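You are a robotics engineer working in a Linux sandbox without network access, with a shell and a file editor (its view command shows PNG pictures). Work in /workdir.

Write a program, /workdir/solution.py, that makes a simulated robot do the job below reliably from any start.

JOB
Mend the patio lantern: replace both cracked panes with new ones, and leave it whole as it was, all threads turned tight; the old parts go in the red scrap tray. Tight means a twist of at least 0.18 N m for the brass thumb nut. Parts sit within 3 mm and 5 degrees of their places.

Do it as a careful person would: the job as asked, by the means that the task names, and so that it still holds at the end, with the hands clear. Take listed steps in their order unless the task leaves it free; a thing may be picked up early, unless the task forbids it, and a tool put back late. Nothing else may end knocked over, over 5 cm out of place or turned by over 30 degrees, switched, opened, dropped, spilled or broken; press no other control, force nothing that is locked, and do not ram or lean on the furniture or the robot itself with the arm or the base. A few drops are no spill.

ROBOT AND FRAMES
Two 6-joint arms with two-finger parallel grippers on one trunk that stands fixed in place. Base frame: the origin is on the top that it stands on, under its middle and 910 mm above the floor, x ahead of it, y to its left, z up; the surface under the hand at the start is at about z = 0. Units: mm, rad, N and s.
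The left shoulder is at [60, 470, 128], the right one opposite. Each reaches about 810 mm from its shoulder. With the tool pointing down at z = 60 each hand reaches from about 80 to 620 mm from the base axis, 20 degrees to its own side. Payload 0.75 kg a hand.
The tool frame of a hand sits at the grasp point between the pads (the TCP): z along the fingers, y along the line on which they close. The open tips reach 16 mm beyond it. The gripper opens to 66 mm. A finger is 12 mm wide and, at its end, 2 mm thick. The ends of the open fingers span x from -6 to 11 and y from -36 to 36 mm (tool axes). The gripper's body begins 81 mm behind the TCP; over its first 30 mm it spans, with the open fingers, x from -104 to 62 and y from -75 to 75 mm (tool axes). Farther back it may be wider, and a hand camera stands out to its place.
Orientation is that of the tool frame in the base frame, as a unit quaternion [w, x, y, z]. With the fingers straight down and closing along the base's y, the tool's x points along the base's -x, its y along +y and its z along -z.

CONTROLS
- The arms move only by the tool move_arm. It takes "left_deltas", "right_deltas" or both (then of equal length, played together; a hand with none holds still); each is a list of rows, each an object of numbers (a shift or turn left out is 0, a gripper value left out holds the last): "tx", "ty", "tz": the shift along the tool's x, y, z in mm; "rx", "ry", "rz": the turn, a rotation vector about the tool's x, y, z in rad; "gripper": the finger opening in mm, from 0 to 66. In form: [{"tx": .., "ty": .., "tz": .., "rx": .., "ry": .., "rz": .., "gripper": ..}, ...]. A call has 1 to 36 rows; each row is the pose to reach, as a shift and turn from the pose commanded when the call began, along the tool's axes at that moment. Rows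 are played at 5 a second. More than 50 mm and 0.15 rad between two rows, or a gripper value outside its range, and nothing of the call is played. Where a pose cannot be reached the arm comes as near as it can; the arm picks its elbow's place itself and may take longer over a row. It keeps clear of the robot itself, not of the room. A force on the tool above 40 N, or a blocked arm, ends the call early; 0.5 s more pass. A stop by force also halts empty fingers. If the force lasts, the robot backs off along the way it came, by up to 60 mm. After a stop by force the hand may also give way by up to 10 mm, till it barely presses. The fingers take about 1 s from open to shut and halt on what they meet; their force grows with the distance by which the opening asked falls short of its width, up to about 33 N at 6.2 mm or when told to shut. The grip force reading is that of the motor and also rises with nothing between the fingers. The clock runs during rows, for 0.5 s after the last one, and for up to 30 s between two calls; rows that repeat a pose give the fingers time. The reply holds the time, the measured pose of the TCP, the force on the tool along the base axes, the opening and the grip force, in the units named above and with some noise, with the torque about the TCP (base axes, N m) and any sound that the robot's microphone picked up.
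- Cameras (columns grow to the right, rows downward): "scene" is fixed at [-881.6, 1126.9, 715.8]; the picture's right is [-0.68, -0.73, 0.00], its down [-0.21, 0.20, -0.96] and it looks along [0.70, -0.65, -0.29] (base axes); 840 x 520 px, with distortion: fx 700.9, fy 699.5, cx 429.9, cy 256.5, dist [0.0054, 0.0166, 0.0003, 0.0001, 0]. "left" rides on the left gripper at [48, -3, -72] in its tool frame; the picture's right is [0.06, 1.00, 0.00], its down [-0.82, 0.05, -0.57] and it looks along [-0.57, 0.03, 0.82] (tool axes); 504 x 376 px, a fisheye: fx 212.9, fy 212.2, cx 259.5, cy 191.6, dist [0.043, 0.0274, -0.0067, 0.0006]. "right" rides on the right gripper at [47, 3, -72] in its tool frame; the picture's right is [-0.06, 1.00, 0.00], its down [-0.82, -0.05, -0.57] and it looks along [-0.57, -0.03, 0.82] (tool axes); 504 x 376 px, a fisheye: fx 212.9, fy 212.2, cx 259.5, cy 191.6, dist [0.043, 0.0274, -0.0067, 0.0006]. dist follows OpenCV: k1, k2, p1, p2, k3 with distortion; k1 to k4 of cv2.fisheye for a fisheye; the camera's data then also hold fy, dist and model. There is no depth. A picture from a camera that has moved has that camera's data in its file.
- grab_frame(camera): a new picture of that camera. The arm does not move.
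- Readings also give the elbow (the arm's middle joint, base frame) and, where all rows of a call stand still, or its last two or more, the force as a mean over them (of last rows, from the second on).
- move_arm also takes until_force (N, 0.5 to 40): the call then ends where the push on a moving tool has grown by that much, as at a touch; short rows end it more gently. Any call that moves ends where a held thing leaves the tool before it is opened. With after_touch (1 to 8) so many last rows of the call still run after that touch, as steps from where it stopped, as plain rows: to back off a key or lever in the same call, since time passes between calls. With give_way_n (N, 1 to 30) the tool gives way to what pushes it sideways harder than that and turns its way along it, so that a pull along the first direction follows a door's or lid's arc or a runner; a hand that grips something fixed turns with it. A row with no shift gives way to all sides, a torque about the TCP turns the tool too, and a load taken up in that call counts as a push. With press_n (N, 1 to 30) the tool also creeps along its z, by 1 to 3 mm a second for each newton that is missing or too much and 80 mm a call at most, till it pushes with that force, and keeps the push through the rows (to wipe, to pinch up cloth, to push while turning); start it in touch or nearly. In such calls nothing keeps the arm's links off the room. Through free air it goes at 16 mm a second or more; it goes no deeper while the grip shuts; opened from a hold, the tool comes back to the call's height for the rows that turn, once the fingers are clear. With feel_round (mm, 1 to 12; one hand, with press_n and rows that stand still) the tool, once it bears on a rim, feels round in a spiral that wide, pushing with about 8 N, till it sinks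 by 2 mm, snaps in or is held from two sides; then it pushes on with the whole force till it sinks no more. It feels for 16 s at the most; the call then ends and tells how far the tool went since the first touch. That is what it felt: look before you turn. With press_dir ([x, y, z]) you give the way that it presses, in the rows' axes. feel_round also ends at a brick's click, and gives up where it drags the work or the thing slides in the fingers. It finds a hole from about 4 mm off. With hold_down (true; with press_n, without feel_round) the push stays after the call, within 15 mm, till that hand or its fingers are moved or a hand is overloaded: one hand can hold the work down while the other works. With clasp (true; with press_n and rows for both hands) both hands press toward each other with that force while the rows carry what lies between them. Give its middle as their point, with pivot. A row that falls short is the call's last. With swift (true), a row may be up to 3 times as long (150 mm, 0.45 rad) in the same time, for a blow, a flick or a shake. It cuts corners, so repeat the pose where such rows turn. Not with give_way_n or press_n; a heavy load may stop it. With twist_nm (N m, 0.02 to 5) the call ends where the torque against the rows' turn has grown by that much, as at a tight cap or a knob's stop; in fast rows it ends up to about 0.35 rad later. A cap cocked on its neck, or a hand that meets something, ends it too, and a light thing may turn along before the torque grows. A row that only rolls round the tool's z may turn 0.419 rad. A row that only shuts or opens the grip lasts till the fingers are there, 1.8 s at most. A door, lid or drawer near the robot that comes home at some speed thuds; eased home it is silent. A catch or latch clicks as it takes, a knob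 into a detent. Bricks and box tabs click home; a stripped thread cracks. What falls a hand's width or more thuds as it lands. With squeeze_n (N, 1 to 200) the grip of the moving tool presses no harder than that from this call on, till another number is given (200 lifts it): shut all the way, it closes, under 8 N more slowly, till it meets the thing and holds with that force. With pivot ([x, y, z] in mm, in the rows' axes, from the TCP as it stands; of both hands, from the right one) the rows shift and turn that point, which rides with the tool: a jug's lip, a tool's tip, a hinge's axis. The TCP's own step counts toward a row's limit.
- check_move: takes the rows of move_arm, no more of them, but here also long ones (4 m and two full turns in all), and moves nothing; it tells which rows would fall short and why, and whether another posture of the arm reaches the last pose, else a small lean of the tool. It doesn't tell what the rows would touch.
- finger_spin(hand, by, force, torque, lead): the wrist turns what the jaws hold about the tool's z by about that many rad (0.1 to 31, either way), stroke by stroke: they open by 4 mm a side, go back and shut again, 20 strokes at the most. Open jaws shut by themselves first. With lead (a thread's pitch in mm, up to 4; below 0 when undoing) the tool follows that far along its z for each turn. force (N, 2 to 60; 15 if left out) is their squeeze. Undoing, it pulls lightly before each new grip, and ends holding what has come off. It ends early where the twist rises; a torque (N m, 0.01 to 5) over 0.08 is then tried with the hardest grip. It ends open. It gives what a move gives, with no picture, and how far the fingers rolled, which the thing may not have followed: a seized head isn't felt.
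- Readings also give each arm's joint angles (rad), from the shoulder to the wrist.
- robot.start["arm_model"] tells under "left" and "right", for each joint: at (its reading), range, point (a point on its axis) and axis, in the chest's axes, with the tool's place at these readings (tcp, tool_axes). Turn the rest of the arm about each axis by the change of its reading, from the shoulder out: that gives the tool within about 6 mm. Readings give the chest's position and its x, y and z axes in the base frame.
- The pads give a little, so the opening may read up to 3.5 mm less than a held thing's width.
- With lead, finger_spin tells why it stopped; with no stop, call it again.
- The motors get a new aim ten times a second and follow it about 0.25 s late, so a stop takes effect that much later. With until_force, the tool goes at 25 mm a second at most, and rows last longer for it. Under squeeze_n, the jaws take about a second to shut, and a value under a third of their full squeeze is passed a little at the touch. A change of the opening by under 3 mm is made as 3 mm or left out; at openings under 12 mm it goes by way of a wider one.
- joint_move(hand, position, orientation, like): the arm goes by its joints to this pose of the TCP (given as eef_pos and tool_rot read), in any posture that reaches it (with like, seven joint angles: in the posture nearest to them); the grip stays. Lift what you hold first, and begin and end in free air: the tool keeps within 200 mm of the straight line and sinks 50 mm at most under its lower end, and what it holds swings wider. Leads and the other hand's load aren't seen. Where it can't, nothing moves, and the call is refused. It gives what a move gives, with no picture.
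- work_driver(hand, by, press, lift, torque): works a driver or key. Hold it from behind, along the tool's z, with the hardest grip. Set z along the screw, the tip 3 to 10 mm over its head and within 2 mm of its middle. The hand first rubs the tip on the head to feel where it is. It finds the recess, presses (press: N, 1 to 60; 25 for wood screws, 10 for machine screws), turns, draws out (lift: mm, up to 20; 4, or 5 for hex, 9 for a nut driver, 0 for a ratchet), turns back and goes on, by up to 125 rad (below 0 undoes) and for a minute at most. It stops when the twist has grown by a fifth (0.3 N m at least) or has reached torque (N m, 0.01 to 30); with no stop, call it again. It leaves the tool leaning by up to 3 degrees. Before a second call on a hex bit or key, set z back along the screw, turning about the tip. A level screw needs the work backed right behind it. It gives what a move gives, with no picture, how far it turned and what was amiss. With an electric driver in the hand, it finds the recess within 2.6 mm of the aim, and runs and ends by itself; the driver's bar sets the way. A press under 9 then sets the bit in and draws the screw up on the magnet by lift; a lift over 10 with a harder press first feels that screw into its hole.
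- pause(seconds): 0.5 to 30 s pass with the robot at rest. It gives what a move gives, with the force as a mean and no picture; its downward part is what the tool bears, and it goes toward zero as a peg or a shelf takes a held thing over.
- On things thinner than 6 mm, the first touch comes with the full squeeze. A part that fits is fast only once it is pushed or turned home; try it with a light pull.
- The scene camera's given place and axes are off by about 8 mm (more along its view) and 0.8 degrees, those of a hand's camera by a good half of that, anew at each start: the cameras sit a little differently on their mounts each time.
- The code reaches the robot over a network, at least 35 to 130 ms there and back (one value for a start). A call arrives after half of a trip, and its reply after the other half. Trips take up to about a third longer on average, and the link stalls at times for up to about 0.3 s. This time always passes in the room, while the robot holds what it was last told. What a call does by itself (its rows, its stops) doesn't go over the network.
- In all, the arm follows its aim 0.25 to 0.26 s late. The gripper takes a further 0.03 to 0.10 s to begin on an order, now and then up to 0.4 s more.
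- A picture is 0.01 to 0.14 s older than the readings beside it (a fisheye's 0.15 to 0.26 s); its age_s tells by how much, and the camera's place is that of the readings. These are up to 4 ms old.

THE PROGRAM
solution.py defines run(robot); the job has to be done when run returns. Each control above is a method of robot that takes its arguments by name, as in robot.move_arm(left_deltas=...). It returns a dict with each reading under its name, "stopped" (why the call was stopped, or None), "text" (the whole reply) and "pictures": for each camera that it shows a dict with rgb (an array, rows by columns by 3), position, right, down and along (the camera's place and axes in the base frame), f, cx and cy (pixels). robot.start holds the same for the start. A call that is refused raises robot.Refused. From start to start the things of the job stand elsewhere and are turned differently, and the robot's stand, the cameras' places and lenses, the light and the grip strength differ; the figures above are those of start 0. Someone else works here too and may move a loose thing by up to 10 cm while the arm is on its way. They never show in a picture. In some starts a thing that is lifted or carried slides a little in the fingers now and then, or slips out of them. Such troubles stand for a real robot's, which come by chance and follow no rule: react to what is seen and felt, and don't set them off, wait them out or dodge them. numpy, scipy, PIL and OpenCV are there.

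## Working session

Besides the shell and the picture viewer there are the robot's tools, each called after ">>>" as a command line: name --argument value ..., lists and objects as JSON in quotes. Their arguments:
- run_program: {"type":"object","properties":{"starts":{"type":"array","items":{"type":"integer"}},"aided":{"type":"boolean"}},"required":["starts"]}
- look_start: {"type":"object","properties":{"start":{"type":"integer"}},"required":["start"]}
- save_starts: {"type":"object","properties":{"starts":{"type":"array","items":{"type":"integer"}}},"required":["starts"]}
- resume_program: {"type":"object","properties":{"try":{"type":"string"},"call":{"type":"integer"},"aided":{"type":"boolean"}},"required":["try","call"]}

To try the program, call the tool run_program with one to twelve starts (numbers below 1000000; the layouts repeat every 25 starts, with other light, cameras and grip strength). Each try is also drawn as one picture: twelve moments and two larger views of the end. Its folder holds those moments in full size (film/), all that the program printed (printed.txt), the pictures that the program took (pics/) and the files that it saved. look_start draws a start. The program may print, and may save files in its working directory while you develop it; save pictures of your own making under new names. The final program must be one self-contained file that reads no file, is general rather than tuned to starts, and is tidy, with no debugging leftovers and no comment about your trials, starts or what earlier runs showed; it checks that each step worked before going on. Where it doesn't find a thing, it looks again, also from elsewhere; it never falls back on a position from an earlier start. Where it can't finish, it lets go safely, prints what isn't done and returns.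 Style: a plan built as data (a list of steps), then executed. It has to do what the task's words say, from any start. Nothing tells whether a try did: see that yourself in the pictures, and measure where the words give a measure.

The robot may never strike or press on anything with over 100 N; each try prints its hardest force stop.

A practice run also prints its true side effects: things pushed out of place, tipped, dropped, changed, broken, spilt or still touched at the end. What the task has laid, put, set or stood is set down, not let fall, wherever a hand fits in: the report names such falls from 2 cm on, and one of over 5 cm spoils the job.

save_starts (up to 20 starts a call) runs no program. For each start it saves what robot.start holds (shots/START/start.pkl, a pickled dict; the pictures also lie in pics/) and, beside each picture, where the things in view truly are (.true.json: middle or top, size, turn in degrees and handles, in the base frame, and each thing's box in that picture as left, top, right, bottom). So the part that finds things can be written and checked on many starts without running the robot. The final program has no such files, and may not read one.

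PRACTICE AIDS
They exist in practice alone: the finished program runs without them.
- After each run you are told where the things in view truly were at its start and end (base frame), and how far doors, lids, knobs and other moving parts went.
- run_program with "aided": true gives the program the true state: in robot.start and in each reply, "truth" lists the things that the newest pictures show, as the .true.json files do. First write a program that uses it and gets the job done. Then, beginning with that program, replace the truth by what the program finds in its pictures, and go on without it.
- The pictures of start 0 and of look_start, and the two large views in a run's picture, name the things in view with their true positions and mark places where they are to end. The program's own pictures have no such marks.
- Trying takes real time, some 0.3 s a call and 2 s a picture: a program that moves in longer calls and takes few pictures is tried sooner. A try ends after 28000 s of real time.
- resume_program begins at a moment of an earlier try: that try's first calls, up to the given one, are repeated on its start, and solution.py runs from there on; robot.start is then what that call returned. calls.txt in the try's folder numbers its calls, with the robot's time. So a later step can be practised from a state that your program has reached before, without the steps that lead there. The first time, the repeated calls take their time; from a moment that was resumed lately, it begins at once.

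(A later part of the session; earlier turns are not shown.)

```bash
cd /workdir; cat src/j_panes.py src/k_plan.py src/l_run.py dev/wrap.py dev/full.py dev/res.py dev/ed.py dev/off.py dev/mk.sh
```

```text
# --------------------------------------------------------------------- panes

BOTH_WAYS = (np.eye(4), about(Z, np.pi))
NEAR_CORNER, TILT = X * PANE_HALF, 3 * DEG
MEETING = np.array([330.0, 0.0, 420.0])


def corner_first(seat, height, along, tilt=TILT):
    """A pane over its seat, tilted so that its near corner is the lowest, at this height in the lantern."""
    return seat @ shift(along, 0, height - PANE_FLOOR) @ about(Y, tilt) @ pose(-NEAR_CORNER)


def window_seat(world, arm, L, window):
    """The place of a pane in a window, facing the way that suits the arm."""
    seats = [L @ WINDOWS[window] @ way for way in BOTH_WAYS]
    options = [[P @ PANE_GRASP for P in (seat, corner_first(seat, 152, 45.3), seat @ shift(z=124))] for seat in seats]
    index = world.handiest(arm, options, 24, world.obstacles(("lantern",)))
    if index is None:
        raise Trouble("a window of the lantern is out of reach")
    return seats[index]


def block_grasp(world, arm, block, slot, skip=()):
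    """The tool pose to take a new pane with, leaning in the pane's plane as little as the reach allows."""
    grasps = [block @ SLOTS[slot] @ way @ PANE_GRASP @ about(Y, lean * DEG)
              for way, lean in product(BOTH_WAYS, range(-45, 46, 5))]
    obstacles = world.obstacles(("block", *skip)) + [(block, (60, 55, 0, 34)), (block @ SLOTS[1 - slot], (47, 5, 0, 113))]
    index = world.handiest(arm, [[T, shift(z=36) @ T] for T in grasps], 24, obstacles, lambda poses: 20 * lean_of(poses))
    return None if index is None else grasps[index]


def pull_pane(world, window):
    """Draw a cracked pane up out of its grooves."""
    arm = world.worker
    T = approach(world, arm, "lantern", lambda L: window_seat(world, arm, L, window) @ PANE_GRASP, 50, 24,
                 carry(WINDOWS[window], Z * PANE_HEIGHT))
    seize(arm, "pane", T @ inv(PANE_GRASP))
    T = arm.tool
    arm.follow(arm.straight(T, shift(z=12) @ T, 3) + arm.straight(shift(z=12) @ T, shift(z=123) @ T, 7))
    world.cracked.remove(window)
    world.empty.add(window)


def hand_over(world, giver):
    """Pass the pane to the other hand, which takes it by the opposite edge."""
    taker = world.other(giver)
    toward = -SIDE[giver.side] * Y
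    panes = [pose(MEETING - toward * PANE_HEIGHT / 2, np.c_[up, np.cross(toward, up), toward]) for up in (Z, -Z)]
    world.rest(taker)
    first = world.handiest(giver, [[P @ inv(giver.load.pose)] for P in panes], 3, [TABLE])
    if first is None:
        raise Trouble("the hands can't meet")
    world.travel(giver, panes[first] @ inv(giver.load.pose))
    flipped = [giver.tool @ giver.load.pose @ shift(z=PANE_HEIGHT) @ about(X, np.pi) @ way for way in BOTH_WAYS]
    second = world.handiest(taker, [[P @ PANE_GRASP @ shift(z=-70)] for P in flipped], 44, [TABLE])
    if second is None:
        raise Trouble("the hands can't meet")
    T = flipped[second] @ PANE_GRASP
    world.travel(taker, T @ shift(z=-70), 44)
    taker.line(T, 8)
    taker.settle(T, 1.5)
    seize(taker, "pane", flipped[second])
    giver.load = None
    giver.grip(44)
    giver.line(giver.tool @ shift(z=-60), 10)
    world.rest(giver)


def laying(foot, way, slope):
    """Tool poses to lay a pane down from its lower edge at foot: gripped, and then resting on the lower finger."""
    gripped = foot @ about(X, slope - np.pi / 2) @ way @ PANE_GRASP
    lower_pad = -33 * np.sign(gripped[2, 1]) * Y
    poses = [gripped]
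    for angle, depth in zip(np.linspace(slope - 16 * DEG, 7.5 * DEG, 5)[1:], np.linspace(-9, 3, 5)[1:]):
        edge = carry(foot, PANE_HEIGHT * np.array([0, np.cos(angle), np.sin(angle)]))
        poses.append(pose(edge - carry(gripped, lower_pad + Z * depth)) @ gripped)
    return poses + [pose(22 * foot[:3, 1]) @ poses[-1]]


def tray_laying(world, arm):
    """The handiest way for an arm to lay a pane in the tray, or None."""
    tray = world.poses["tray"]
    rims = [(tray @ shift(118.5 * way, 0, 0), (1.5, 85, 0, 30)) for way in (1, -1)]
    rims += [(tray @ shift(0, 83.5 * way, 0), (120, 1.5, 0, 30)) for way in (1, -1)]
    floor = TRAY_FLOOR + 3 * (2 - len(world.cracked) - 1)
    options = []
    for yaw, slope, way in product(np.arange(0, 360, 15) * DEG, (45 * DEG, 55 * DEG, 65 * DEG), BOTH_WAYS):
        turn = about(Z, yaw)
        extent = np.abs(turn[:2, :2]) @ (PANE_HALF, PANE_HEIGHT / 2)
        middle = -(np.array([117, 82]) - 12 - extent) * np.clip(2 * turn[:2, 1], -1, 1)
        foot = tray @ shift(*middle, floor) @ turn @ shift(y=-PANE_HEIGHT / 2)
        if extent[1] < 70:
            poses = laying(foot, way, slope)
            options.append([poses[0], shift(z=45) @ poses[0], shift(z=50) @ poses[-1], *poses[1:]])
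    load, arm.load = arm.load, None
    index = world.handiest(arm, options, 66, world.obstacles(("tray",))[1:] + rims, lambda poses: -3 * lean_of(poses))
    arm.load = load
    return None if index is None else options[index]


def lay_in_tray(world, arm):
    """Stand the pane's far edge on the tray's floor and let it down on the lower finger."""
    poses = tray_laying(world, arm)
    if poses is None:
        raise Trouble("the tray is out of reach")
    gripped, over, away, *lowering = poses
    world.travel(arm, over)
    touch_down(arm, gripped, 8, 8)
    arm.load = None
    arm.follow([arm.joints], lead=0, relax=False)
    arm.grip(66)
    stops = [arm.tool, *lowering, away]
    arm.follow([q for first, last in zip(stops, stops[1:]) for q in arm.straight(first, last, 5)])


def scrap_pane(world):
    """Take a cracked pane out of the lantern and lay it in the tray."""
    if not any(arm.load for arm in world.arms):
        layer = next((arm for arm in (world.worker, world.other(world.worker)) if tray_laying(world, arm)), None)
        if layer is None:
            raise Trouble("the tray is out of reach")
        locate(world, layer, "tray", here=False)
        world.rest(world.other(world.worker))
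        pull_pane(world, min(world.cracked))
    if world.worker.load and tray_laying(world, world.worker) is None:
        hand_over(world, world.worker)
    lay_in_tray(world, next(arm for arm in world.arms if arm.load))
    world.rest(world.other(world.worker))


def fetch_pane(world, arm):
    """Take a new pane out of the block."""
    slot = min(world.stocked, key=lambda k: apart(world.poses["block"] @ SLOTS[k], pose(shoulder(arm.side))))

    def target(block):
        T = block_grasp(world, arm, block, slot)
        if T is None:
            raise Trouble("the new panes are out of reach")
        return T

    T = approach(world, arm, "block", target, 50, 24, carry(SLOTS[slot], Z * 26))
    pane = world.poses["block"] @ SLOTS[slot]
    seize(arm, "pane", pane @ BOTH_WAYS[int(pane[:3, 0] @ T[:3, 0] < 0)])
    world.stocked.remove(slot)
    lift(arm, 60, 34)


def regrip(world, arm):
    """Stand the pane on the table between the loosened fingers and take it anew, square and at the right height."""
    T = free_place(world, arm)
    world.travel(arm, arm.above(T, 40))
    touch_down(arm, T, 14, 10)
    pane, arm.load = levelled(arm.tool @ arm.load.pose, Z * 0), None
    pane[2, 3] = 0
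    arm.follow([arm.joints], lead=0, relax=False)
    arm.grip(12)
    arm.line(pane @ PANE_GRASP, 5)
    arm.settle(pane @ PANE_GRASP)
    seize(arm, "pane", pane)
    lift(arm, 50)


def pane_end(view, T, height, share, least):
    """By how much the upper or lower edge of the pane shows longer in a view than it would at T."""
    along = np.arange(28, 66, 0.25)
    points = np.array([[(x, y, height) for x in along] for y in (-0.7, 0, 0.7, -16, 16)])
    r, g, b = np.moveaxis(view.colours(view.project(carry(T, points))), -1, 0)
    tint = ((g + b) / 2 - r) / (r + g + b + 0.08)
    tint = tint[:3].mean(axis=0) - np.median(tint[3:, len(along) // 2:])
    return along[np.argmax(np.r_[tint[:-1], 0] < max(share * np.median(tint[:12]), least))] - PANE_HALF


def measure_pane(world, arm):
    """Look at the pane in the hand against the bare table; True if it sits square and about where it should."""
    world.travel(arm, arm.above(free_place(world, arm), 120))
    view, T = arm.look(), inv(PANE_GRASP @ arm.mount)
    lower, upper = pane_end(view, T, 0, 0.3, 0.013), pane_end(view, T, PANE_HEIGHT, 0.75, 0.04)
    square = abs(upper - lower) < 2.0
    arm.load = as_load("pane", inv(PANE_GRASP) @ shift(lower) @ about(Y, 0 if square else (upper - lower) / PANE_HEIGHT))
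    return square and abs(lower) < 3.5


def square_up(world, arm, anew):
    """Make sure of how the pane sits in the hand."""
    for _ in range(4):
        if anew or np.linalg.norm(rotvec(arm.load.pose @ PANE_GRASP)) > 2 * DEG:
            regrip(world, arm)
        if measure_pane(world, arm):
            return
        anew = True
    raise Trouble("the pane doesn't sit square in the hand")


def slide_in(world, arm, seat):
    """Lower the pane into its grooves, one corner after the other; False if it doesn't go in."""
    near = carry(arm.load.pose, NEAR_CORNER)
    across = [sweep(np.r_[seat[:2, 1], 0], width) for width in (2, 3.5, 5)]
    swings = [sweep((0, 0, 0.5 / PANE_HALF), width) for width in (2, 3.5, 5)]

    def holding(height, along, tilt):
        return corner_first(seat, height, along, tilt) @ inv(arm.load.pose)

    arm.line(holding(149, 45.3, TILT), 4)
    arm.settle(holding(149, 45.3, TILT), 0.6, near)
    for stage, searches in (((139, 45.3, TILT), across), ((138.5, 47.2, TILT), []), ((131.5, 47, TILT), swings)):
        slip = sink(arm, holding(*stage), near, searches)
        if slip is None:
            return False
        seat = slip @ seat
    if not descend(arm, holding(120, PANE_HALF, 0), near, 6) or not descend(arm, holding(36, PANE_HALF, 0), near, 14):
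        return False
    return not descend(arm, holding(22, PANE_HALF, 0), near) and carry(arm.tool, near)[2] < seat[2, 3] + 6


def fit_pane(world):
    """Put a new pane into an empty window."""
    arm, window = world.worker, min(world.empty)
    if not arm.load:
        fetch_pane(world, arm)
    for attempt in range(4):
        square_up(world, arm, attempt > 1)
        T = hover(world, arm, "lantern", lambda L: corner_first(window_seat(world, arm, L, window), 151, 45.3)
                  @ inv(arm.load.pose), 6, None, carry(WINDOWS[window], Z * 115))
        seat = min((world.poses["lantern"] @ WINDOWS[window] @ way for way in BOTH_WAYS),
                   key=lambda seat: -seat[:3, 0] @ T[:3, 0])
        if slide_in(world, arm, seat):
            world.empty.remove(window)
            let_go(arm, 55)
            return
        arm.line(corner_first(seat, 153, 45.3, 0) @ inv(arm.load.pose), 6)
    raise Trouble("a new pane doesn't go into its grooves")

# ---------------------------------------------------------------------- plan

def clear_hands(world):
    for arm in world.arms:
        world.rest(arm)


Step = namedtuple("Step", "words action arguments")
PLAN = [Step("survey the table", survey, ()),
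        Step("find the cracked panes", find_cracks, ()),
        Step("walk the lantern within reach", walk_within_reach, ()),
        Step("take off the first nut", unscrew, ("first nut",)),
        Step("take off the second nut", unscrew, ("second nut",)),
        Step("take off the roof", lift_off, ("roof",)),
        Step("take off the frame", lift_off, ("frame",)),
        Step("scrap the first cracked pane", scrap_pane, ()),
        Step("scrap the second cracked pane", scrap_pane, ()),
        Step("fit the first new pane", fit_pane, ()),
        Step("fit the second new pane", fit_pane, ()),
        Step("put back the frame", put_back, ("frame",)),
        Step("put back the roof", put_back, ("roof",)),
        Step("put back the first nut", put_back, ("first nut",)),
        Step("tighten the first nut", tighten, ("first nut",)),
        Step("put back the second nut", put_back, ("second nut",)),
        Step("tighten the second nut", tighten, ("second nut",)),
        Step("walk the lantern home", walk_home, ()),
        Step("clear the hands", clear_hands, ())]


def back_off(world):
    """After a trouble, get both hands into free air."""
    for arm in world.arms:
        if not arm.anchored:
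            arm.anchor()
        if arm.load and arm.opening < max(PARTS[arm.load.name].width - 6, 0.7):
            arm.load = None
        if world.gaps(arm, [arm.joints])[0] < 15:
            if not arm.load:
                arm.grip(min(arm.opening + 14, 66))
            lift(arm, 50)


def perform(world, step):
    for attempt in range(3):
        try:
            if attempt:
                back_off(world)
            step.action(world, *step.arguments)
            return True
        except (Trouble, world.robot.Refused) as trouble:
            print(f"{step.words}: {trouble}")
    return False

# ======================================================================= development wrapper
import pickle, time, traceback
np.set_printoptions(precision=2,suppress=True,linewidth=200)
OUT=open('out.txt','w',buffering=1)
_print=print
def say(*a): _print(*a,file=OUT)
def print(*a): _print(f'[{LOG.n()}]',*a); say('!!!',f'[{LOG.n()}]',*a)
class Log:
    def __init__(s,robot): s.r=robot; s.calls=[]; s.start=robot.start; s.Refused=robot.Refused; s.calls.append(('start',{},robot.start)); s.t=robot.start.get('t',0); s.base=0
    def __getattr__(s,n):
        def f(**k):
            r=getattr(s.r,n)(**k); s.calls.append((n,k,r)); s.t=r.get('t',s.t)
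            extra=[l for l in r['text'].split('\n') if not l.startswith(('t:','left_','right_','chest','left joints','right joints','taken','stops so far'))]
            if extra: say('   #',s.n(),n,extra)
            return r
        return f
    def n(s): return len(s.calls)-1+s.base
    def save(s): pickle.dump(s.calls,open('log.pkl','wb'))
LOG=None
def trace(name,show,owner=None):
    g=globals(); f=getattr(owner,name) if owner else g[name]
    def w(*a,**k):
        t=time.process_time(); r=f(*a,**k)
        m=show(r,*a,**k)
        if m is not None: say(f'[{LOG.n()} t{LOG.t:.0f}] {name}',m,f'({time.process_time()-t:.1f}s)' if time.process_time()-t>1 else '')
        return r
    if owner: setattr(owner,name,w)
    else: g[name]=w
def P(T): return f'({T[0,3]:.1f},{T[1,3]:.1f},{T[2,3]:.1f} yaw {yaw_of(T)/DEG:.1f} tilt {tilt_of(T)/DEG:.1f})'
def TW(T): return twist(T)*[1,1,1,57.3,57.3,57.3]
def FT(a): return f"F {a.reading('contact_force')} o {a.opening}"
def TRUTH(names):
    r=LOG.calls[-1][2]
    return ' '.join(f"<{t['name']} {t['centre']} {t['yaw']} {t['tilt']}>" for t in r.get('truth',[]) if 'centre' in t and any(t['name'].endswith(n) for n in names))
TN={'lantern':['patio lantern'],'block':['block'],'tray':['tray'],'roof':['roof'],'frame':['frame'],'first nut':['nut'],'second nut':['nut']}
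trace('recognise',lambda r,w,v,n,*a,**k:f'{v.arm.side} {n} '+('NONE' if r is None else f'{P(v.pose@r.pose)} q {r.quality:.2f} n {r.count} ')+TRUTH(TN[n]))
trace('fit_mount',lambda r,s,v:f'{s} {TW(inv(MOUNT[s])@r)}')
trace('crack_marks',lambda r,*a:' '.join(f'{k}:{n}/{s:.2f}' for k,(n,s) in enumerate(r) if n>100) or None)
trace('plan_walk',lambda r,*a:str(None if r is None else [int(i) for i in r]))
trace('pivot',lambda r,w,c,an:f'{c} {an/DEG:.0f} -> {P(w.poses["lantern"])}')
trace('approach',lambda r,w,a,n,*x,**k:f'{a.side} {n} at {P(r@DOWN)} err {TW(inv(r)@a.tool)} q {a.joints}')
trace('seize',lambda r,a,n,T:f'{a.side} {n} {FT(a)}')
trace('measure_load',lambda r,w,a,*x:f'{a.load.name} in hand {TW(a.load.pose@DOWN)}')
trace('descend',lambda r,a,l,p=(0,0,0),*x,**k:f'{r} z {carry(l,p)[2]:.1f} miss {carry(a.tool,p)-carry(l,p)} bear {a.bearing:.1f} {FT(a)}')
trace('touch_down',lambda r,a,T,*x:f'{(a.tool-T)[2,3]:.1f} at {P(a.tool@a.load.pose)}')
trace('jiggle',lambda r,a,p,m:f'{len(m)} -> {carry(a.tool,p)} bear {a.bearing:.1f}',Arm)
trace('comes_free',lambda r,a:f'{r} {a.bearing:.1f}')
trace('pane_end',lambda r,*a:f'{r:.1f}')
trace('resisting_twist',lambda r,a:f'{r:.2f} q5 {a.joints[5]:.2f}')
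trace('measure_pane',lambda r,w,a:f'{r}')
def dump(world,path):
    d={k:v for k,v in world.__dict__.items() if k not in('robot','arms','sightings')}
    d={k:(('arm',v.side) if isinstance(v,Arm) else v) for k,v in d.items()}
    arms=[{k:(tuple(v) if isinstance(v,Load) else v) for k,v in a.__dict__.items() if k not in('robot',)} for a in world.arms]
    for a in arms: a['reply']={k:v for k,v in a['reply'].items() if k!='pictures'}
    pickle.dump((d,arms,LOG.n()),open(path,'wb'))
def undump(world,path):
    d,arms,n=pickle.load(open(path,'rb'))
    for a,s in zip(world.arms,arms):
        a.__dict__.update(s); a.load=Load(*a.load) if a.load else None
    for k,v in d.items(): setattr(world,k,[a for a in world.arms if a.side==v[1]][0] if isinstance(v,tuple) and v[:1]==('arm',) else v)
    LOG.base=n
def steps(robot,first=0,last=99,source=None):
    w=World(robot)
    if source: undump(w,f'/workdir/runs/{source}/step{first}.pkl')
    for i,step in list(enumerate(PLAN))[first:last+1]:
        dump(w,f'step{i}.pkl'); say(f'=== STEP {i} call {LOG.n()} t {LOG.t:.0f}: {step.words}')
        if not perform(w,step): print('GAVE UP at',i); return w
        if i==0: say('misfit',calibrate(w),[a.offsets/DEG for a in w.arms],{n:P(T) for n,T in w.poses.items()})
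        if i==1: say('cracked',w.cracked)
    dump(w,f'step{i+1}.pkl'); say(f'=== END call {LOG.n()} t {LOG.t:.0f}')
    return w
def run(robot):
    global LOG
    LOG=Log(robot)
    try: main(LOG)
    except Exception: say(traceback.format_exc()); print('FAILED',traceback.format_exc()[-120:])
    finally: LOG.save()
def main(robot): steps(robot)
import sys,re,glob,os
run,first=sys.argv[1],int(sys.argv[2]); last=int(sys.argv[3]) if len(sys.argv)>3 else 99
d=glob.glob(f'/workdir/runs/{run}*')[0]
open('/workdir/dev/cur.py','w').write(f'def main(robot): steps(robot,{first},{last},"{os.path.basename(d)}")\n')
os.system('sh /workdir/dev/mk.sh dev/cur.py')
print(os.path.basename(d),[l for l in open(d+'/out.txt') if l.startswith(f'=== STEP {first} ')])
def sub(path,old,new,count=1):
    path='/workdir/'+path
    s=open(path).read(); assert old in s,(path,old); open(path,'w').write(s.replace(old,new,count))
def swap(path,name,new):
    "replace a top-level def (or method) by name"
    import re
    path='/workdir/'+path; s=open(path).read()
    m=re.search(r'^( *)def '+name+r'\(.*?(?=^\1\S|^\S|\Z)',s,re.S|re.M); assert m,name
    # extend: regex stops at the first line of the same or lower indent after the def line
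    start=m.start(); ind=m.group(1); lines=s[start:].split('\n'); n=1
    while n<len(lines) and (not lines[n].strip() or lines[n].startswith(ind+' ')): n+=1
    while not lines[n-1].strip(): n-=1
    open(path,'w').write(s[:start]+new.strip('\n')+'\n'+'\n'.join(lines[n:]))
"offline harness: all of src + helpers"
import glob,pickle,sys,time
for f in sorted(glob.glob('/workdir/src/[a-z]_*.py')): exec(compile(open(f).read(),f,'exec'))
np.set_printoptions(precision=2,suppress=True,linewidth=190)
def load(run): return pickle.load(open(glob.glob(f'/workdir/runs/{run}*/log.pkl')[0],'rb'))
def P(T): return f'({T[0,3]:.1f},{T[1,3]:.1f},{T[2,3]:.1f} yaw {yaw_of(T)/DEG:.1f} tilt {tilt_of(T)/DEG:.1f})'
class Fake:
    def __init__(s,start): s.start=start
def undump(world,path):
    d,arms,*_=pickle.load(open(path,'rb'))
    for a,s in zip(world.arms,arms):
        a.__dict__.update(s); a.load=Load(*a.load) if a.load else None
    for k,v in d.items(): setattr(world,k,[a for a in world.arms if a.side==v[1]][0] if isinstance(v,tuple) and v[:1]==('arm',) else v)
def world_of(run,name='survey.pkl',log=None):
    C=load(log or run); w=World(Fake(C[0][2])); undump(w,glob.glob(f'/workdir/runs/{run}*/{name}')[0]); return w,C
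def views_of(w,C):
    last=None
    for i,(n,k,r) in enumerate(C):
        if 'left_eef_pos' in r: last=r
        if n=='grab_frame' and k['camera']!='scene':
            a=w.arms[k['camera']=='right']; keep=a.reply; a.reply=last
            v=View(r['pictures'][k['camera']]); v.arm,v.joints,v.opening,v.pose,v.tool,v.call=a,a.joints,a.opening,a.tool@a.mount,a.tool,i
            a.reply=keep; v.load=None; yield v
def draw(view,outs=(),scale=3,crop=None,extra=(),text=None):
    im=np.clip(view.rgb[...,::-1]*190,0,255).astype(np.uint8)
    im=cv2.resize(im,None,fx=scale,fy=scale,interpolation=cv2.INTER_CUBIC)
    Q=lambda p:tuple(int(v) for v in np.round(((p+0.5)*scale-0.5)*16))
    for o,T in outs:
        e=o.misfit(T)
        for p,r in zip(view.project(carry(T,o.points)),e):
            cv2.circle(im,Q(p),20,(0,255,0) if abs(r)<0.5 else (0,255,255) if abs(r)<1 else (0,0,255),-1,cv2.LINE_AA,4)
    for p in extra: cv2.circle(im,Q(p),20,(255,0,255),-1,cv2.LINE_AA,4)
    if crop: im=im[int(crop[1]*scale):int(crop[3]*scale),int(crop[0]*scale):int(crop[2]*scale)].copy()
    if text: cv2.putText(im,str(text),(4,16),0,0.55,(0,255,255),2)
    return im
def grid(ims,cols,out='/workdir/dev/m.png'):
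    ims=list(ims)
    while len(ims)%cols: ims.append(ims[0]*0)
    cv2.imwrite(out,np.vstack([np.hstack(ims[i:i+cols]) for i in range(0,len(ims),cols)]))
cd /workdir; cat src/[a-z]_*.py dev/wrap.py "$@" > solution.py
```

```bash
cd /workdir; for s in 1 3 4 5 7 8 15 18; do echo "== $s"; cat runs/026_start$s/printed.txt | cut -c1-160; tail -1 runs/026_start$s/out.txt | cut -c1-160; done; sed -n '/STEP 7 /,$p' runs/026_start1/out.txt | cut -c1-220 | head -50
```

```text
== 1
[386] scrap the first cracked pane: the pane meets something too early
[392] scrap the first cracked pane: the pane meets something too early
[399] scrap the first cracked pane: the pane meets something too early
[399] GAVE UP at 7
!!! [399] GAVE UP at 7
== 3
[505] put back the frame: the frame has slipped out of the fingers
[506] put back the frame: the frame has slipped out of the fingers
[507] put back the frame: the frame has slipped out of the fingers
[507] GAVE UP at 11
!!! [507] GAVE UP at 11
== 4
[450] fit the first new pane: the pane doesn't sit square in the hand
[530] fit the first new pane: the pane doesn't sit square in the hand
[625] fit the first new pane: the pane doesn't sit square in the hand
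[625] GAVE UP at 9
!!! [625] GAVE UP at 9
== 5
[313] walk the lantern within reach: the lantern doesn't get to its place
=== END call 1028 t 1929
== 7
[502] put back the frame: the fingers have missed the frame
[544] put back the frame: the lantern doesn't stay in one place
[568] put back the frame: the lantern doesn't stay in one place
[568] GAVE UP at 11
!!! [568] GAVE UP at 11
== 8
=== END call 843 t 1726
== 15
[368] scrap the first cracked pane: the pane meets something too early
[374] scrap the first cracked pane: the pane meets something too early
[472] fit the second new pane: the new panes are out of reach
[474] fit the second new pane: the new panes are out of reach
[474] fit the second new pane: the new panes are out of reach
[474] GAVE UP at 10
!!! [474] GAVE UP at 10
== 18
[532] put back the roof: there is no grasp for the roof
[536] put back the roof: there is no grasp for the roof
[539] put back the roof: there is no grasp for the roof
[539] GAVE UP at 12
!!! [539] GAVE UP at 12
=== STEP 7 call 354 t 737: scrap the first cracked pane
[357 t742] recognise left tray (232.6,238.6,-2.9 yaw 99.7 tilt 0.0) q 0.95 n 151 <red scrap tray [235.0, 238.0, 15.0] 100.0 0> 
[366 t766] recognise right lantern (296.8,-36.0,2.0 yaw -72.7 tilt 0.4) q 1.00 n 216 <patio lantern [299.0, -37.0, 85.0] -72.0 0> 
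[368 t770] approach right lantern at (251.6,-62.0,128.7 yaw 107.3 tilt 0.0) err [-0.13 -0.13  1.12 -0.04  0.25 -0.01] q [ 1.15  0.35  1.43 -0.04  1.35 -0.8 ] 
[369 t772] seize right pane F [1.3 0.8 0.7] o 1.9 
[374 t793] seize left pane F [ 1.2 -1.2  1.5] o 1.9 
[386 t824] descend False z 79.1 miss [-0.56 -0.06  1.51] bear 6.3 F [ 0.  -2.3  6.2] o 2.0 
!!! [386] scrap the first cracked pane: the pane meets something too early
[392 t835] descend False z 79.1 miss [ 0.05 -0.75  1.7 ] bear 5.5 F [-1.  -1.5  5.5] o 1.9 
!!! [392] scrap the first cracked pane: the pane meets something too early
[399 t848] descend False z 79.1 miss [-0.14 -1.26  0.62] bear 6.2 F [-0.8 -1.2  6.2] o 2.0 
!!! [399] scrap the first cracked pane: the pane meets something too early
!!! [399] GAVE UP at 7
```

```bash
cd /workdir; cat dev/show.py; cat dev/t28.py | head -40; cat shots/4/pics/000_scene.true.json | head -c 3500
```

```text
exec(open('/workdir/dev/off.py').read())
run,side,a,b=sys.argv[1],sys.argv[2],int(sys.argv[3]),int(sys.argv[4]); base=int(sys.argv[5]) if len(sys.argv)>5 else 0
C=pickle.load(open(glob.glob(f'/workdir/runs/{run}/log.pkl')[0],'rb'))
for i,(n,k,r) in enumerate(C):
    if a<=i+base<=b and side+'_eef_pos' in r:
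        rows=k.get(side+'_deltas',[])
        l=rows[-1] if rows else {}
        print(i+base,n[:5],len(rows),' '.join(f'{a}={v:.1f}' for a,v in l.items() if abs(v)>0.05 or a=='gripper'),{a:v for a,v in k.items() if 'deltas' not in a and n=='move_arm'} or '','|',np.array(r[side+'_eef_pos']),'F',np.array(r[side+'_contact_force']),'Tz',r[side+'_torque'][2],'o',r[side+'_opening'],r[side+'_gripper_force'])
exec(open('/workdir/dev/off.py').read())
import re
for run in ('025_start1','025_start4','025_start5'):
    w,C=world_of(run,'step9.pkl'); V={v.call:v for v in views_of(w,C)}; a=w.worker
    calls=[int(m[1]) for l in open(f'/workdir/runs/{run}/out.txt') for m in [re.match(r'\[(\d+) t\d+\] measure_pane',l)] if m]
    for c in calls[:2]:
        v=V[c]; T=inv(a.mount)@inv(PANE_GRASP)
        for z in (0,113):
            us=np.arange(30,58,1.)
            pts=np.array([[(u,y,z) for y in (-0.7,0,0.7)] for u in us])
            r,g,b=np.moveaxis(v.colours(v.project(carry(T,pts))).mean(1),-1,0); ch=((g+b)/2-r)/(r+g+b+0.08)
            print(c,z,' '.join(f'{x*1000:3.0f}' for x in ch))
{"time_s": 0.0, "things": [{"name": "patio lantern", "centre": [358.0, -36.0, 85.0], "size": [140.0, 140.0, 170.0], "yaw": 115.0, "tilt": 0, "foot_top_z": [0.0, 170.0], "box": [314, 264, 437, 379]}, {"name": "lantern pane", "centre": [239.0, -245.0, 65.0], "size": [93.0, 3.0, 113.0], "yaw": 90.0, "tilt": 2, "foot_top_z": [8.0, 121.0], "box": [367, 219, 392, 239]}, {"name": "lantern pane", "centre": [186.0, -244.0, 65.0], "size": [93.0, 3.0, 113.0], "yaw": 90.0, "tilt": 2, "foot_top_z": [8.0, 121.0], "box": [390, 215, 416, 244]}, {"name": "lantern pane", "centre": [313.0, -58.0, 85.0], "size": [93.0, 3.0, 113.0], "yaw": 115.0, "tilt": 0, "foot_top_z": [28.0, 141.0], "box": [372, 271, 414, 326]}, {"name":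 "lantern pane", "centre": [379.0, -82.0, 85.0], "size": [93.0, 3.0, 113.0], "yaw": -155.0, "tilt": 0, "foot_top_z": [28.0, 141.0], "box": [334, 276, 368, 330]}, {"name": "lantern frame", "centre": [358.0, -36.0, 148.0], "size": [128.0, 128.0, 10.0], "yaw": 115.0, "tilt": 0, "foot_top_z": [143.0, 153.0], "box": [313, 259, 432, 289]}, {"name": "lantern roof", "centre": [358.0, -36.0, 189.0], "size": [148.0, 148.0, 72.0], "yaw": 115.0, "tilt": 0, "foot_top_z": [153.0, 225.0], "box": [303, 212, 441, 288]}, {"name": "brass thumb nut", "centre": [428.0, -62.0, 165.0], "size": [26.0, 26.0, 17.0], "yaw": 115.0, "tilt": 0, "foot_top_z": [157.0, 174.0], "box": [314, 247, 332, 262]}, {"name": "brass thumb nut", "centre": [288.0, -11.0, 165.0], "size": [26.0, 26.0, 17.0], "yaw": 115.0, "tilt": 0, "foot_top_z": [157.0, 174.0], "box": [414, 239, 432, 254]}, {"name": "cracked pane", "centre": [403.0, -15.0, 85.0], "size": [93.0, 3.0, 113.0], "yaw": 115.0, "tilt": 0, "foot_top_z": [28.0, 141.0], "box": [329, 274, 377, 353]}, {"name": "cracked pane", "centre": [337.0, 9.0, 85.0], "size": [93.0, 3.0, 113.0], "yaw": -155.0, "tilt": 0, "foot_top_z": [28.0, 141.0], "box": [388, 269, 419, 351]}, {"name": "scrap tray", "top": [177.0, 232.0, 4.0], "size": [234.0, 164.0], "yaw": 92.0}, {"name": "pane block", "centre": [213.0, -245.0, 17.0], "size": [120.0, 110.0, 34.0], "yaw": 90.0, "tilt": 0, "foot_top_z": [0.0, 34.0], "box": [362, 267, 432, 296]}, {"name": "red scrap tray", "centre": [177.0, 232.0, 15.0], "size": [240.0, 170.0, 30.0], "yaw": 92.0, "tilt": 0, "foot_top_z": [0.0, 30.0], "box": [485, 328, 695, 462]}]}
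```

```bash
cd /workdir; python3 dev/show.py 026_start1 left 374 399 | cut -c1-200; echo; python3 dev/show.py 026_start15 left 360 385 | cut -c1-200; grep -n "descend\|touch_down" runs/026_start*/out.txt | grep -B1 -A3 "z 7[0-9]\.\|z 8[0-9]\.\|z 9[0-9]\." | cut -c1-170 | head -70
```

```text
374 move_ 2 gripper=0.0 {'squeeze_n': 200} | [331.9  40.2 428.6] F [ 1.2 -1.2  1.5] Tz -0.02 o 1.9 29.5
375 move_ 0  {'squeeze_n': 200} | [331.8  40.2 428.5] F [ 0.8 -0.5  0.7] Tz -0.05 o 1.9 28.9
376 move_ 0   | [331.7  40.2 428.3] F [ 1.1 -0.9  0.4] Tz -0.05 o 1.9 29.1
377 move_ 0   | [331.5  40.2 428.1] F [ 0.4 -0.3 -0.5] Tz -0.02 o 1.9 29.1
378 move_ 6 tx=47.7 ty=0.8  | [331.7  39.4 473.9] F [-2.4  1.1 -3. ] Tz 0.09 o 1.9 29.5
379 move_ 19 tx=-107.5 ty=51.9 tz=-247.0 rx=-0.5 ry=-1.5 rz=0.6  | [274.2 287.4 371.3] F [ 0.2 -0.3  0.5] Tz -0.01 o 1.9 29.5
380 move_ 11 tx=126.0 ty=34.2 tz=-0.7 rz=0.9  | [168.5 209.2 369.9] F [-0.5  0.6 -0.7] Tz -0.02 o 1.9 29.1
381 move_ 11 tx=-52.8 ty=52.6 tz=209.3 rx=-0.8 ry=-0.1 rz=0.1  | [220.  260.4 160.2] F [ 0.5 -2.5 -0.5] Tz 0.04 o 1.9 29.0
382 move_ 6 tx=1.9 ty=-31.5 tz=32.4  | [219.7 260.8 115.2] F [ 0.1  1.3 -1.7] Tz -0.04 o 1.9 29.0
383 move_ 4 tx=2.2 ty=-9.3 tz=12.4  | [219.8 260.6 104.8] F [ 0.3 -1.2  1.9] Tz 0.04 o 1.9 28.7
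384 move_ 4 tx=0.3 ty=-6.4 tz=6.6  | [220.1 261.3  96.1] F [-0.2 -0.7  2.4] Tz 0.0 o 1.9 29.3
385 move_ 4 tx=0.3 ty=-6.4 tz=6.6  | [220.2 261.   86.5] F [ 0.  -0.8  2.6] Tz 0.0 o 1.9 29.9
386 move_ 4 tx=0.3 ty=-6.4 tz=6.6  | [220.  261.5  78.7] F [ 0.  -2.3  6.2] Tz 0.0 o 2.0 29.7
387 move_ 13 tx=-2.8 ty=38.9 tz=-42.5  | [220.1 260.6 129.9] F [-0.1 -0.6  0.2] Tz -0.01 o 1.9 29.2
388 move_ 5 tx=0.1 ty=-10.0 tz=10.6  | [220.3 261.7 114.2] F [-0.1 -0.6 -1.2] Tz -0.03 o 1.9 29.4
389 move_ 4 tx=2.2 ty=-9.3 tz=12.4  | [220.3 261.5 104.8] F [ 0.2 -1.6  0.8] Tz 0.01 o 1.9 29.5
390 move_ 4 tx=0.3 ty=-6.4 tz=6.6  | [220.6 261.2  95.4] F [ 0.  -0.4  2.1] Tz -0.02 o 1.9 29.1
391 move_ 4 tx=0.3 ty=-6.4 tz=6.6  | [220.3 261.3  86. ] F [0.5 0.2 1.5] Tz -0.02 o 1.9 29.3
392 move_ 4 tx=0.3 ty=-6.4 tz=6.6  | [220.6 260.8  78.9] F [-1.  -1.5  5.5] Tz 0.02 o 1.9 29.6
393 move_ 13 tx=-3.5 ty=38.5 tz=-43.1  | [221.  259.1 130.4] F [ 1.7 -2.  -1. ] Tz 0.03 o 1.9 29.8
394 move_ 5 tx=0.8 ty=-9.7 tz=11.2  | [220.  260.8 114.1] F [ 0.2  1.  -1.3] Tz -0.05 o 1.9 29.3
395 move_ 4 tx=2.2 ty=-9.3 tz=12.4  | [220.  260.7 104.9] F [-0.1  0.   2.1] Tz -0.01 o 1.9 29.3
396 move_ 4 tx=0.3 ty=-6.4 tz=6.6  | [219.7 261.5  96.5] F [-0.3 -0.3  1.8] Tz 0.02 o 1.9 29.0
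397 move_ 4 tx=0.3 ty=-6.4 tz=6.6  | [220.4 260.6  86.4] F [ 0.  -0.7  1.3] Tz -0.02 o 1.9 29.3
398 move_ 4 tx=0.3 ty=-6.4 tz=6.6  | [220.2 260.6  79.1] F [-0.1 -1.8  4.3] Tz 0.02 o 1.9 29.6
399 move_ 4 tx=-0.4 ty=-1.1 tz=0.6  | [220.4 260.3  77.8] F [-0.8 -1.2  6.2] Tz 0.01 o 2.0 29.8

360 move_ 2 gripper=0.0 {'squeeze_n': 200} | [318.   36.4 418.8] F [ 4.  -1.5  2.9] Tz 0.01 o 1.9 33.1
361 move_ 0  {'squeeze_n': 200} | [317.9  36.4 418.5] F [ 0.1 -0.6 -0.2] Tz 0.0 o 1.9 32.5
362 move_ 0   | [317.8  36.3 418.5] F [-0.2 -0.1  0.5] Tz 0.05 o 1.9 32.7
363 move_ 0   | [317.5  36.3 418.4] F [ 0.  -0.1  0.1] Tz 0.02 o 1.9 33.3
364 move_ 27 tx=-317.1 ty=104.8 tz=-272.5 rx=-1.0 ry=-0.3 rz=1.6  | [232.1 323.1 109.5] F [-0.7  0.2  0.4] Tz -0.03 o 1.9 32.2
365 move_ 4 tx=2.2 ty=8.1 tz=10.6  | [233.  323.1 100.6] F [0.4 0.2 2.2] Tz -0.07 o 1.9 33.5
366 move_ 4 tx=0.3 ty=6.0 tz=6.8  | [233.  323.   90.9] F [ 0.6 -0.1  2.4] Tz -0.07 o 1.9 32.4
367 move_ 4 tx=0.3 ty=6.0 tz=6.8  | [231.8 322.8  81.8] F [0.5 0.8 2.8] Tz -0.08 o 1.9 32.8
368 move_ 4 tx=0.2 ty=5.9 tz=6.8  | [232.1 322.1  74.1] F [1.5 0.7 5.8] Tz 0.02 o 1.9 32.9
369 move_ 13 tx=-2.6 ty=-34.9 tz=-41.0  | [233.9 323.2 123.5] F [ 0.8  0.6 -0.3] Tz -0.04 o 1.9 33.2
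370 move_ 5 tx=0.2 ty=8.8 tz=10.2  | [232.6 323.  109.3] F [ 0.6 -0.3 -0.4] Tz 0.04 o 1.9 33.0
371 move_ 4 tx=2.1 ty=8.0 tz=10.6  | [233.3 322.7 100.1] F [0.7 1.2 2.2] Tz -0.09 o 1.9 32.7
372 move_ 4 tx=0.2 ty=5.9 tz=6.8  | [232.8 322.7  91.5] F [-0.2  1.1  2.8] Tz -0.08 o 1.9 32.6
373 move_ 4 tx=0.2 ty=5.9 tz=6.8  | [232.2 322.7  82. ] F [0.6 0.3 1.8] Tz -0.11 o 1.9 33.3
374 move_ 4 tx=0.2 ty=5.9 tz=6.8  | [232.9 322.2  73.7] F [0.3 2.3 5.6] Tz -0.13 o 1.9 32.9
375 move_ 13 tx=-3.3 ty=-34.3 tz=-41.0  | [235.4 324.  123.2] F [ 3.1 -0.6  0.5] Tz -0.03 o 1.9 33.4
376 move_ 5 tx=0.9 ty=8.2 tz=10.2  | [232.3 322.8 108.8] F [-0.4 -0.5 -0.7] Tz -0.02 o 1.9 33.3
377 move_ 4 tx=2.1 ty=8.0 tz=10.6  | [233.  323.   99.7] F [1.3 0.3 1.8] Tz -0.08 o 1.9 32.8
378 move_ 4 tx=0.2 ty=5.9 tz=6.8  | [232.7 323.   91.1] F [0.8 1.  2.2] Tz -0.08 o 1.9 33.1
379 move_ 4 tx=0.2 ty=5.9 tz=6.8  | [231.8 323.1  81.7] F [1.  0.5 3. ] Tz -0.1 o 1.9 33.2
380 move_ 4 tx=0.2 ty=5.9 tz=6.8  | [231.9 321.9  74.1] F [0.2 1.  3.8] Tz -0.07 o 1.9 33.0
381 move_ 2 ty=1.0 tz=1.2  | [232.1 321.6  72.9] F [1.3 1.5 5.9] Tz -0.11 o 1.9 33.4
382 move_ 1 tx=-2.3 ty=-2.5 tz=-3.9  | [232.2 321.5  72.8] F [-0.8  0.4  0.7] Tz 0.03 o 1.9 33.2
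383 move_ 2 gripper=66.0 {'squeeze_n': 200} | [232.  321.8  72.7] F [ 1.5 -0.6  0.1] Tz -0.01 o 65.5 0.0
384 move_ 29 tx=-9.0 ty=23.6 tz=-39.2  | [259.7 356.9  86.3] F [-1.4  0.4 -1. ] Tz 0.03 o 65.5 0.1
385 move_ 13 tx=11.6 ty=-75.9 tz=-272.7 rx=-0.8 ry=-0.2 rz=-0.4  | [308.6 474.5 339.9] F [-1.4  0.3 -1.7] Tz -0.05 o 65.5 0.0
runs/026_start1/out.txt:114:[349 t729] touch_down 1.9 at (290.5,-590.2,1.8 yaw -150.1 tilt 0.3) 
runs/026_start1/out.txt:122:[386 t824] descend False z 79.1 miss [-0.56 -0.06  1.51] bear 6.3 F [ 0.  -2.3  6.2] o 2.0 
runs/026_start1/out.txt:124:[392 t835] descend False z 79.1 miss [ 0.05 -0.75  1.7 ] bear 5.5 F [-1.  -1.5  5.5] o 1.9 
runs/026_start1/out.txt:126:[399 t848] descend False z 79.1 miss [-0.14 -1.26  0.62] bear 6.2 F [-0.8 -1.2  6.2] o 2.0 
runs/026_start15/out.txt:79:[217 t470] descend True z 25.3 miss [ 1.19  0.16 -0.51] bear 2.6 F [-0.1  1.2  2.7] o 23.3 
runs/026_start15/out.txt:80:[221 t474] descend False z 13.3 miss [ 0.81 -0.61  7.38] bear 8.1 F [-0.8 -2.9  7.9] o 23.3 
runs/026_start15/out.txt:81:[221 t474] touch_down 1.4 at (230.8,39.3,1.4 yaw 89.9 tilt 0.2) 
--
runs/026_start15/out.txt:109:[333 t698] touch_down 2.3 at (349.5,-500.2,2.3 yaw -150.0 tilt 0.4) 
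runs/026_start15/out.txt:117:[368 t779] descend False z 79.8 miss [-0.14  0.08  0.68] bear 6.1 F [1.5 0.7 5.8] o 1.9 
runs/026_start15/out.txt:119:[374 t790] descend False z 79.8 miss [0.71 0.25 0.28] bear 5.6 F [0.3 2.3 5.6] o 1.9 
runs/026_start15/out.txt:121:[380 t801] descend True z 79.8 miss [-0.28 -0.09  0.69] bear 3.8 F [0.2 1.  3.8] o 1.9 
runs/026_start15/out.txt:122:[381 t802] descend False z 63.8 miss [-0.02 -0.36 15.46] bear 6.2 F [1.3 1.5 5.9] o 1.9 
runs/026_start15/out.txt:123:[381 t802] touch_down 7.5 at (225.8,247.9,9.2 yaw 157.2 tilt 45.4) 
runs/026_start15/out.txt:130:[409 t881] descend True z 82.5 miss [ 0.    0.15 -0.2 ] bear 2.1 F [0.9 0.1 1.9] o 1.9 
runs/026_start15/out.txt:131:[413 t885] descend False z 66.5 miss [ 0.46  0.05 10.38] bear 6.1 F [-0.6  1.6  6.3] o 1.9 
runs/026_start15/out.txt:132:[413 t885] touch_down 2.4 at (225.2,249.9,6.2 yaw 157.4 tilt 44.9) 
runs/026_start15/out.txt:141:[446 t946] descend True z 140.2 miss [-0.48 -0.68 -2.91] bear 0.3 F [3.7 3.9 3. ] o 1.9 
--
runs/026_start18/out.txt:102:[285 t577] touch_down -0.2 at (408.8,429.5,-0.1 yaw 119.6 tilt 0.1) 
runs/026_start18/out.txt:109:[308 t627] descend True z 80.9 miss [-0.49  0.33 -1.01] bear 1.4 F [ 0.5 -0.2  1.4] o 1.8 
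runs/026_start18/out.txt:110:[314 t633] descend False z 64.9 miss [ 0.02 -1.23 10.85] bear 5.0 F [1.  0.7 5. ] o 1.8 
runs/026_start18/out.txt:111:[314 t633] touch_down 2.9 at (177.3,-159.5,5.9 yaw 163.4 tilt 45.2) 
runs/026_start18/out.txt:117:[336 t680] descend True z 83.8 miss [-0.41  0.28 -1.04] bear 1.6 F [ 0.  -0.8  1.6] o 1.8 
runs/026_start18/out.txt:118:[346 t691] descend False z 67.8 miss [-0.35 -1.53  6.69] bear 5.4 F [-0.5  3.   5.4] o 1.8 
runs/026_start18/out.txt:119:[346 t691] touch_down -1.3 at (177.5,-160.9,5.0 yaw 163.7 tilt 45.8) 
runs/026_start18/out.txt:128:[385 t768] descend True z 140.5 miss [-0.2  -0.71 -2.21] bear 0.9 F [ 0.8 -2.3  2.2] o 1.8 
--
runs/026_start3/out.txt:86:[251 t543] touch_down -0.2 at (229.7,709.2,-0.2 yaw -150.3 tilt 0.1) 
runs/026_start3/out.txt:93:[275 t597] descend True z 81.2 miss [ 0.55 -0.71 -0.74] bear 2.5 F [1.1 0.3 2.2] o 1.9 
runs/026_start3/out.txt:94:[279 t601] descend False z 65.2 miss [-0.13 -0.9   9.84] bear 5.1 F [1.1 1.5 4.8] o 1.9 
runs/026_start3/out.txt:95:[279 t601] touch_down 1.8 at (222.6,305.3,5.3 yaw 158.4 tilt 44.8) 
runs/026_start3/out.txt:101:[297 t645] descend True z 83.5 miss [-1.09 -1.94 -0.57] bear 3.1 F [ 0.5 -1.7  2.6] o 1.9 
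runs/026_start3/out.txt:102:[301 t649] descend False z 67.5 miss [ 0.26 -1.31 10.46] bear 6.9 F [-0.4 -1.   6.7] o 1.9 
runs/026_start3/out.txt:103:[301 t649] touch_down 2.5 at (325.1,473.7,6.9 yaw 143.6 tilt 44.7) 
runs/026_start3/out.txt:108:[317 t689] descend True z 113.3 miss [-0.56 -1.15  0.03] bear 2.8 F [-0.1 -0.2  2.8] o 1.9 
runs/026_start3/out.txt:109:[326 t698] descend False z 89.3 miss [-0.53 -0.73 10.84] bear 9.1 F [0.2 1.6 9.1] o 1.9 
runs/026_start3/out.txt:110:[326 t698] touch_down 0.8 at (149.2,229.0,0.9 yaw 89.8 tilt 0.2) 
runs/026_start3/out.txt:115:[340 t721] descend True z 112.7 miss [-0.71 -1.79  0.59] bear 1.5 F [ 0.5 -0.7  1.6] o 1.9 
runs/026_start3/out.txt:116:[346 t727] descend False z 88.7 miss [-0.46 -1.8  16.11] bear 8.7 F [-0.5  1.7  8.6] o 1.9 
runs/026_start3/out.txt:117:[346 t727] touch_down 6.1 at (149.8,228.1,6.1 yaw 90.0 tilt 0.1) 
runs/026_start3/out.txt:123:[378 t773] descend True z 139.9 miss [ 0.36 -1.55 -0.95] bear -1.1 F [ 5.9 -7.3  3.9] o 1.9 
runs/026_start3/out.txt:124:[380 t775] descend True z 139.4 miss [-0.78 -1.98 -1.35] bear -1.5 F [ 4.7 -5.5  2.4] o 1.9 
--
runs/026_start3/out.txt:133:[422 t841] descend True z 112.6 miss [-0.85 -0.96 -0.3 ] bear 2.7 F [-0.6  0.1  2.7] o 1.9 
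runs/026_start3/out.txt:134:[431 t850] descend False z 88.6 miss [-1.   -1.42 10.48] bear 8.9 F [ 0.2 -0.6  8.9] o 1.9 
runs/026_start3/out.txt:135:[431 t850] touch_down 0.5 at (149.4,228.4,0.5 yaw 89.8 tilt 0.3) 
runs/026_start3/out.txt:141:[462 t896] descend True z 140.1 miss [-0.55 -0.43 -0.27] bear -0.5 F [ 3.2 -3.4  2. ] o 1.9 
runs/026_start3/out.txt:142:[464 t898] descend True z 139.6 miss [ 0.26 -0.42  0.54] bear 0.2 F [ 4.6 -4.2  3.5] o 1.9 
--
runs/026_start4/out.txt:91:[288 t596] touch_down 2.1 at (349.6,-549.6,2.0 yaw 30.2 tilt 0.2) 
runs/026_start4/out.txt:99:[325 t688] descend True z 80.4 miss [ 0.29 -1.01 -1.03] bear 2.0 F [ 0.3 -1.1  1.9] o 1.8 
runs/026_start4/out.txt:100:[328 t691] descend False z 64.4 miss [ 0.4  -0.61 10.75] bear 5.3 F [ 0.  -1.9  5.2] o 1.8 
runs/026_start4/out.txt:101:[328 t691] touch_down 2.7 at (173.9,334.8,4.7 yaw -178.1 tilt 44.6) 
runs/026_start4/out.txt:108:[360 t776] descend True z 83.3 miss [-0.56  0.85 -0.18] bear 2.8 F [ 0.7 -1.2  2.5] o 1.8 
runs/026_start4/out.txt:109:[367 t783] descend False z 67.3 miss [ 0.6  -1.29  7.52] bear 7.0 F [1.3 0.9 6.9] o 1.9 
runs/026_start4/out.txt:110:[367 t783] touch_down -0.5 at (150.6,145.9,4.8 yaw 151.7 tilt 45.1) 
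runs/026_start4/out.txt:118:[388 t829] descend True z 109.8 miss [-0.26  0.91 -0.15] bear 1.5 F [0.6 1.8 1.9] o 1.8 
runs/026_start4/out.txt:119:[395 t836] descend False z 85.8 miss [-0.09  0.66 16.36] bear 7.9 F [0.1 2.6 8.4] o 1.8 
runs/026_start4/out.txt:120:[395 t836] touch_down 6.4 at (299.8,-8.8,6.3 yaw -180.0 tilt 0.3) 
runs/026_start4/out.txt:125:[408 t859] descend True z 109.6 miss [-0.03  0.79  0.02] bear 1.1 F [ 1.  -0.5  1.1] o 1.8 
runs/026_start4/out.txt:126:[414 t865] descend False z 85.6 miss [-0.34  0.33 17.62] bear 6.1 F [ 0.1 -1.2  5.9] o 1.8 
runs/026_start4/out.txt:127:[414 t865] touch_down 7.6 at (299.1,-9.5,7.5 yaw -179.9 tilt 0.3) 
runs/026_start4/out.txt:132:[426 t886] descend True z 111.1 miss [-0.31 -0.31 -0.59] bear 1.4 F [0.2 2.2 1.9] o 1.8 
runs/026_start4/out.txt:133:[435 t895] descend False z 87.1 miss [ 0.05  0.83 14.31] bear 8.9 F [1.5 2.7 9.5] o 1.8 
runs/026_start4/out.txt:134:[435 t895] touch_down 4.3 at (300.0,-8.5,4.3 yaw -179.9 tilt 0.3) 
runs/026_start4/out.txt:140:[454 t925] descend True z 109.9 miss [-0.3   1.05  0.12] bear 1.9 F [0.6 1.  2.2] o 1.8 
runs/026_start4/out.txt:141:[462 t933] descend False z 85.9 miss [ 0.06  1.91 16.63] bear 11.9 F [ 0.1  2.2 12.3] o 1.9 
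runs/026_start4/out.txt:142:[462 t933] touch_down 6.6 at (300.1,-7.1,6.6 yaw -180.0 tilt 0.6) 
runs/026_start4/out.txt:147:[476 t956] descend True z 109.8 miss [-0.75  0.8  -1.34] bear 1.0 F [0.8 1.3 1.3] o 1.8 
```

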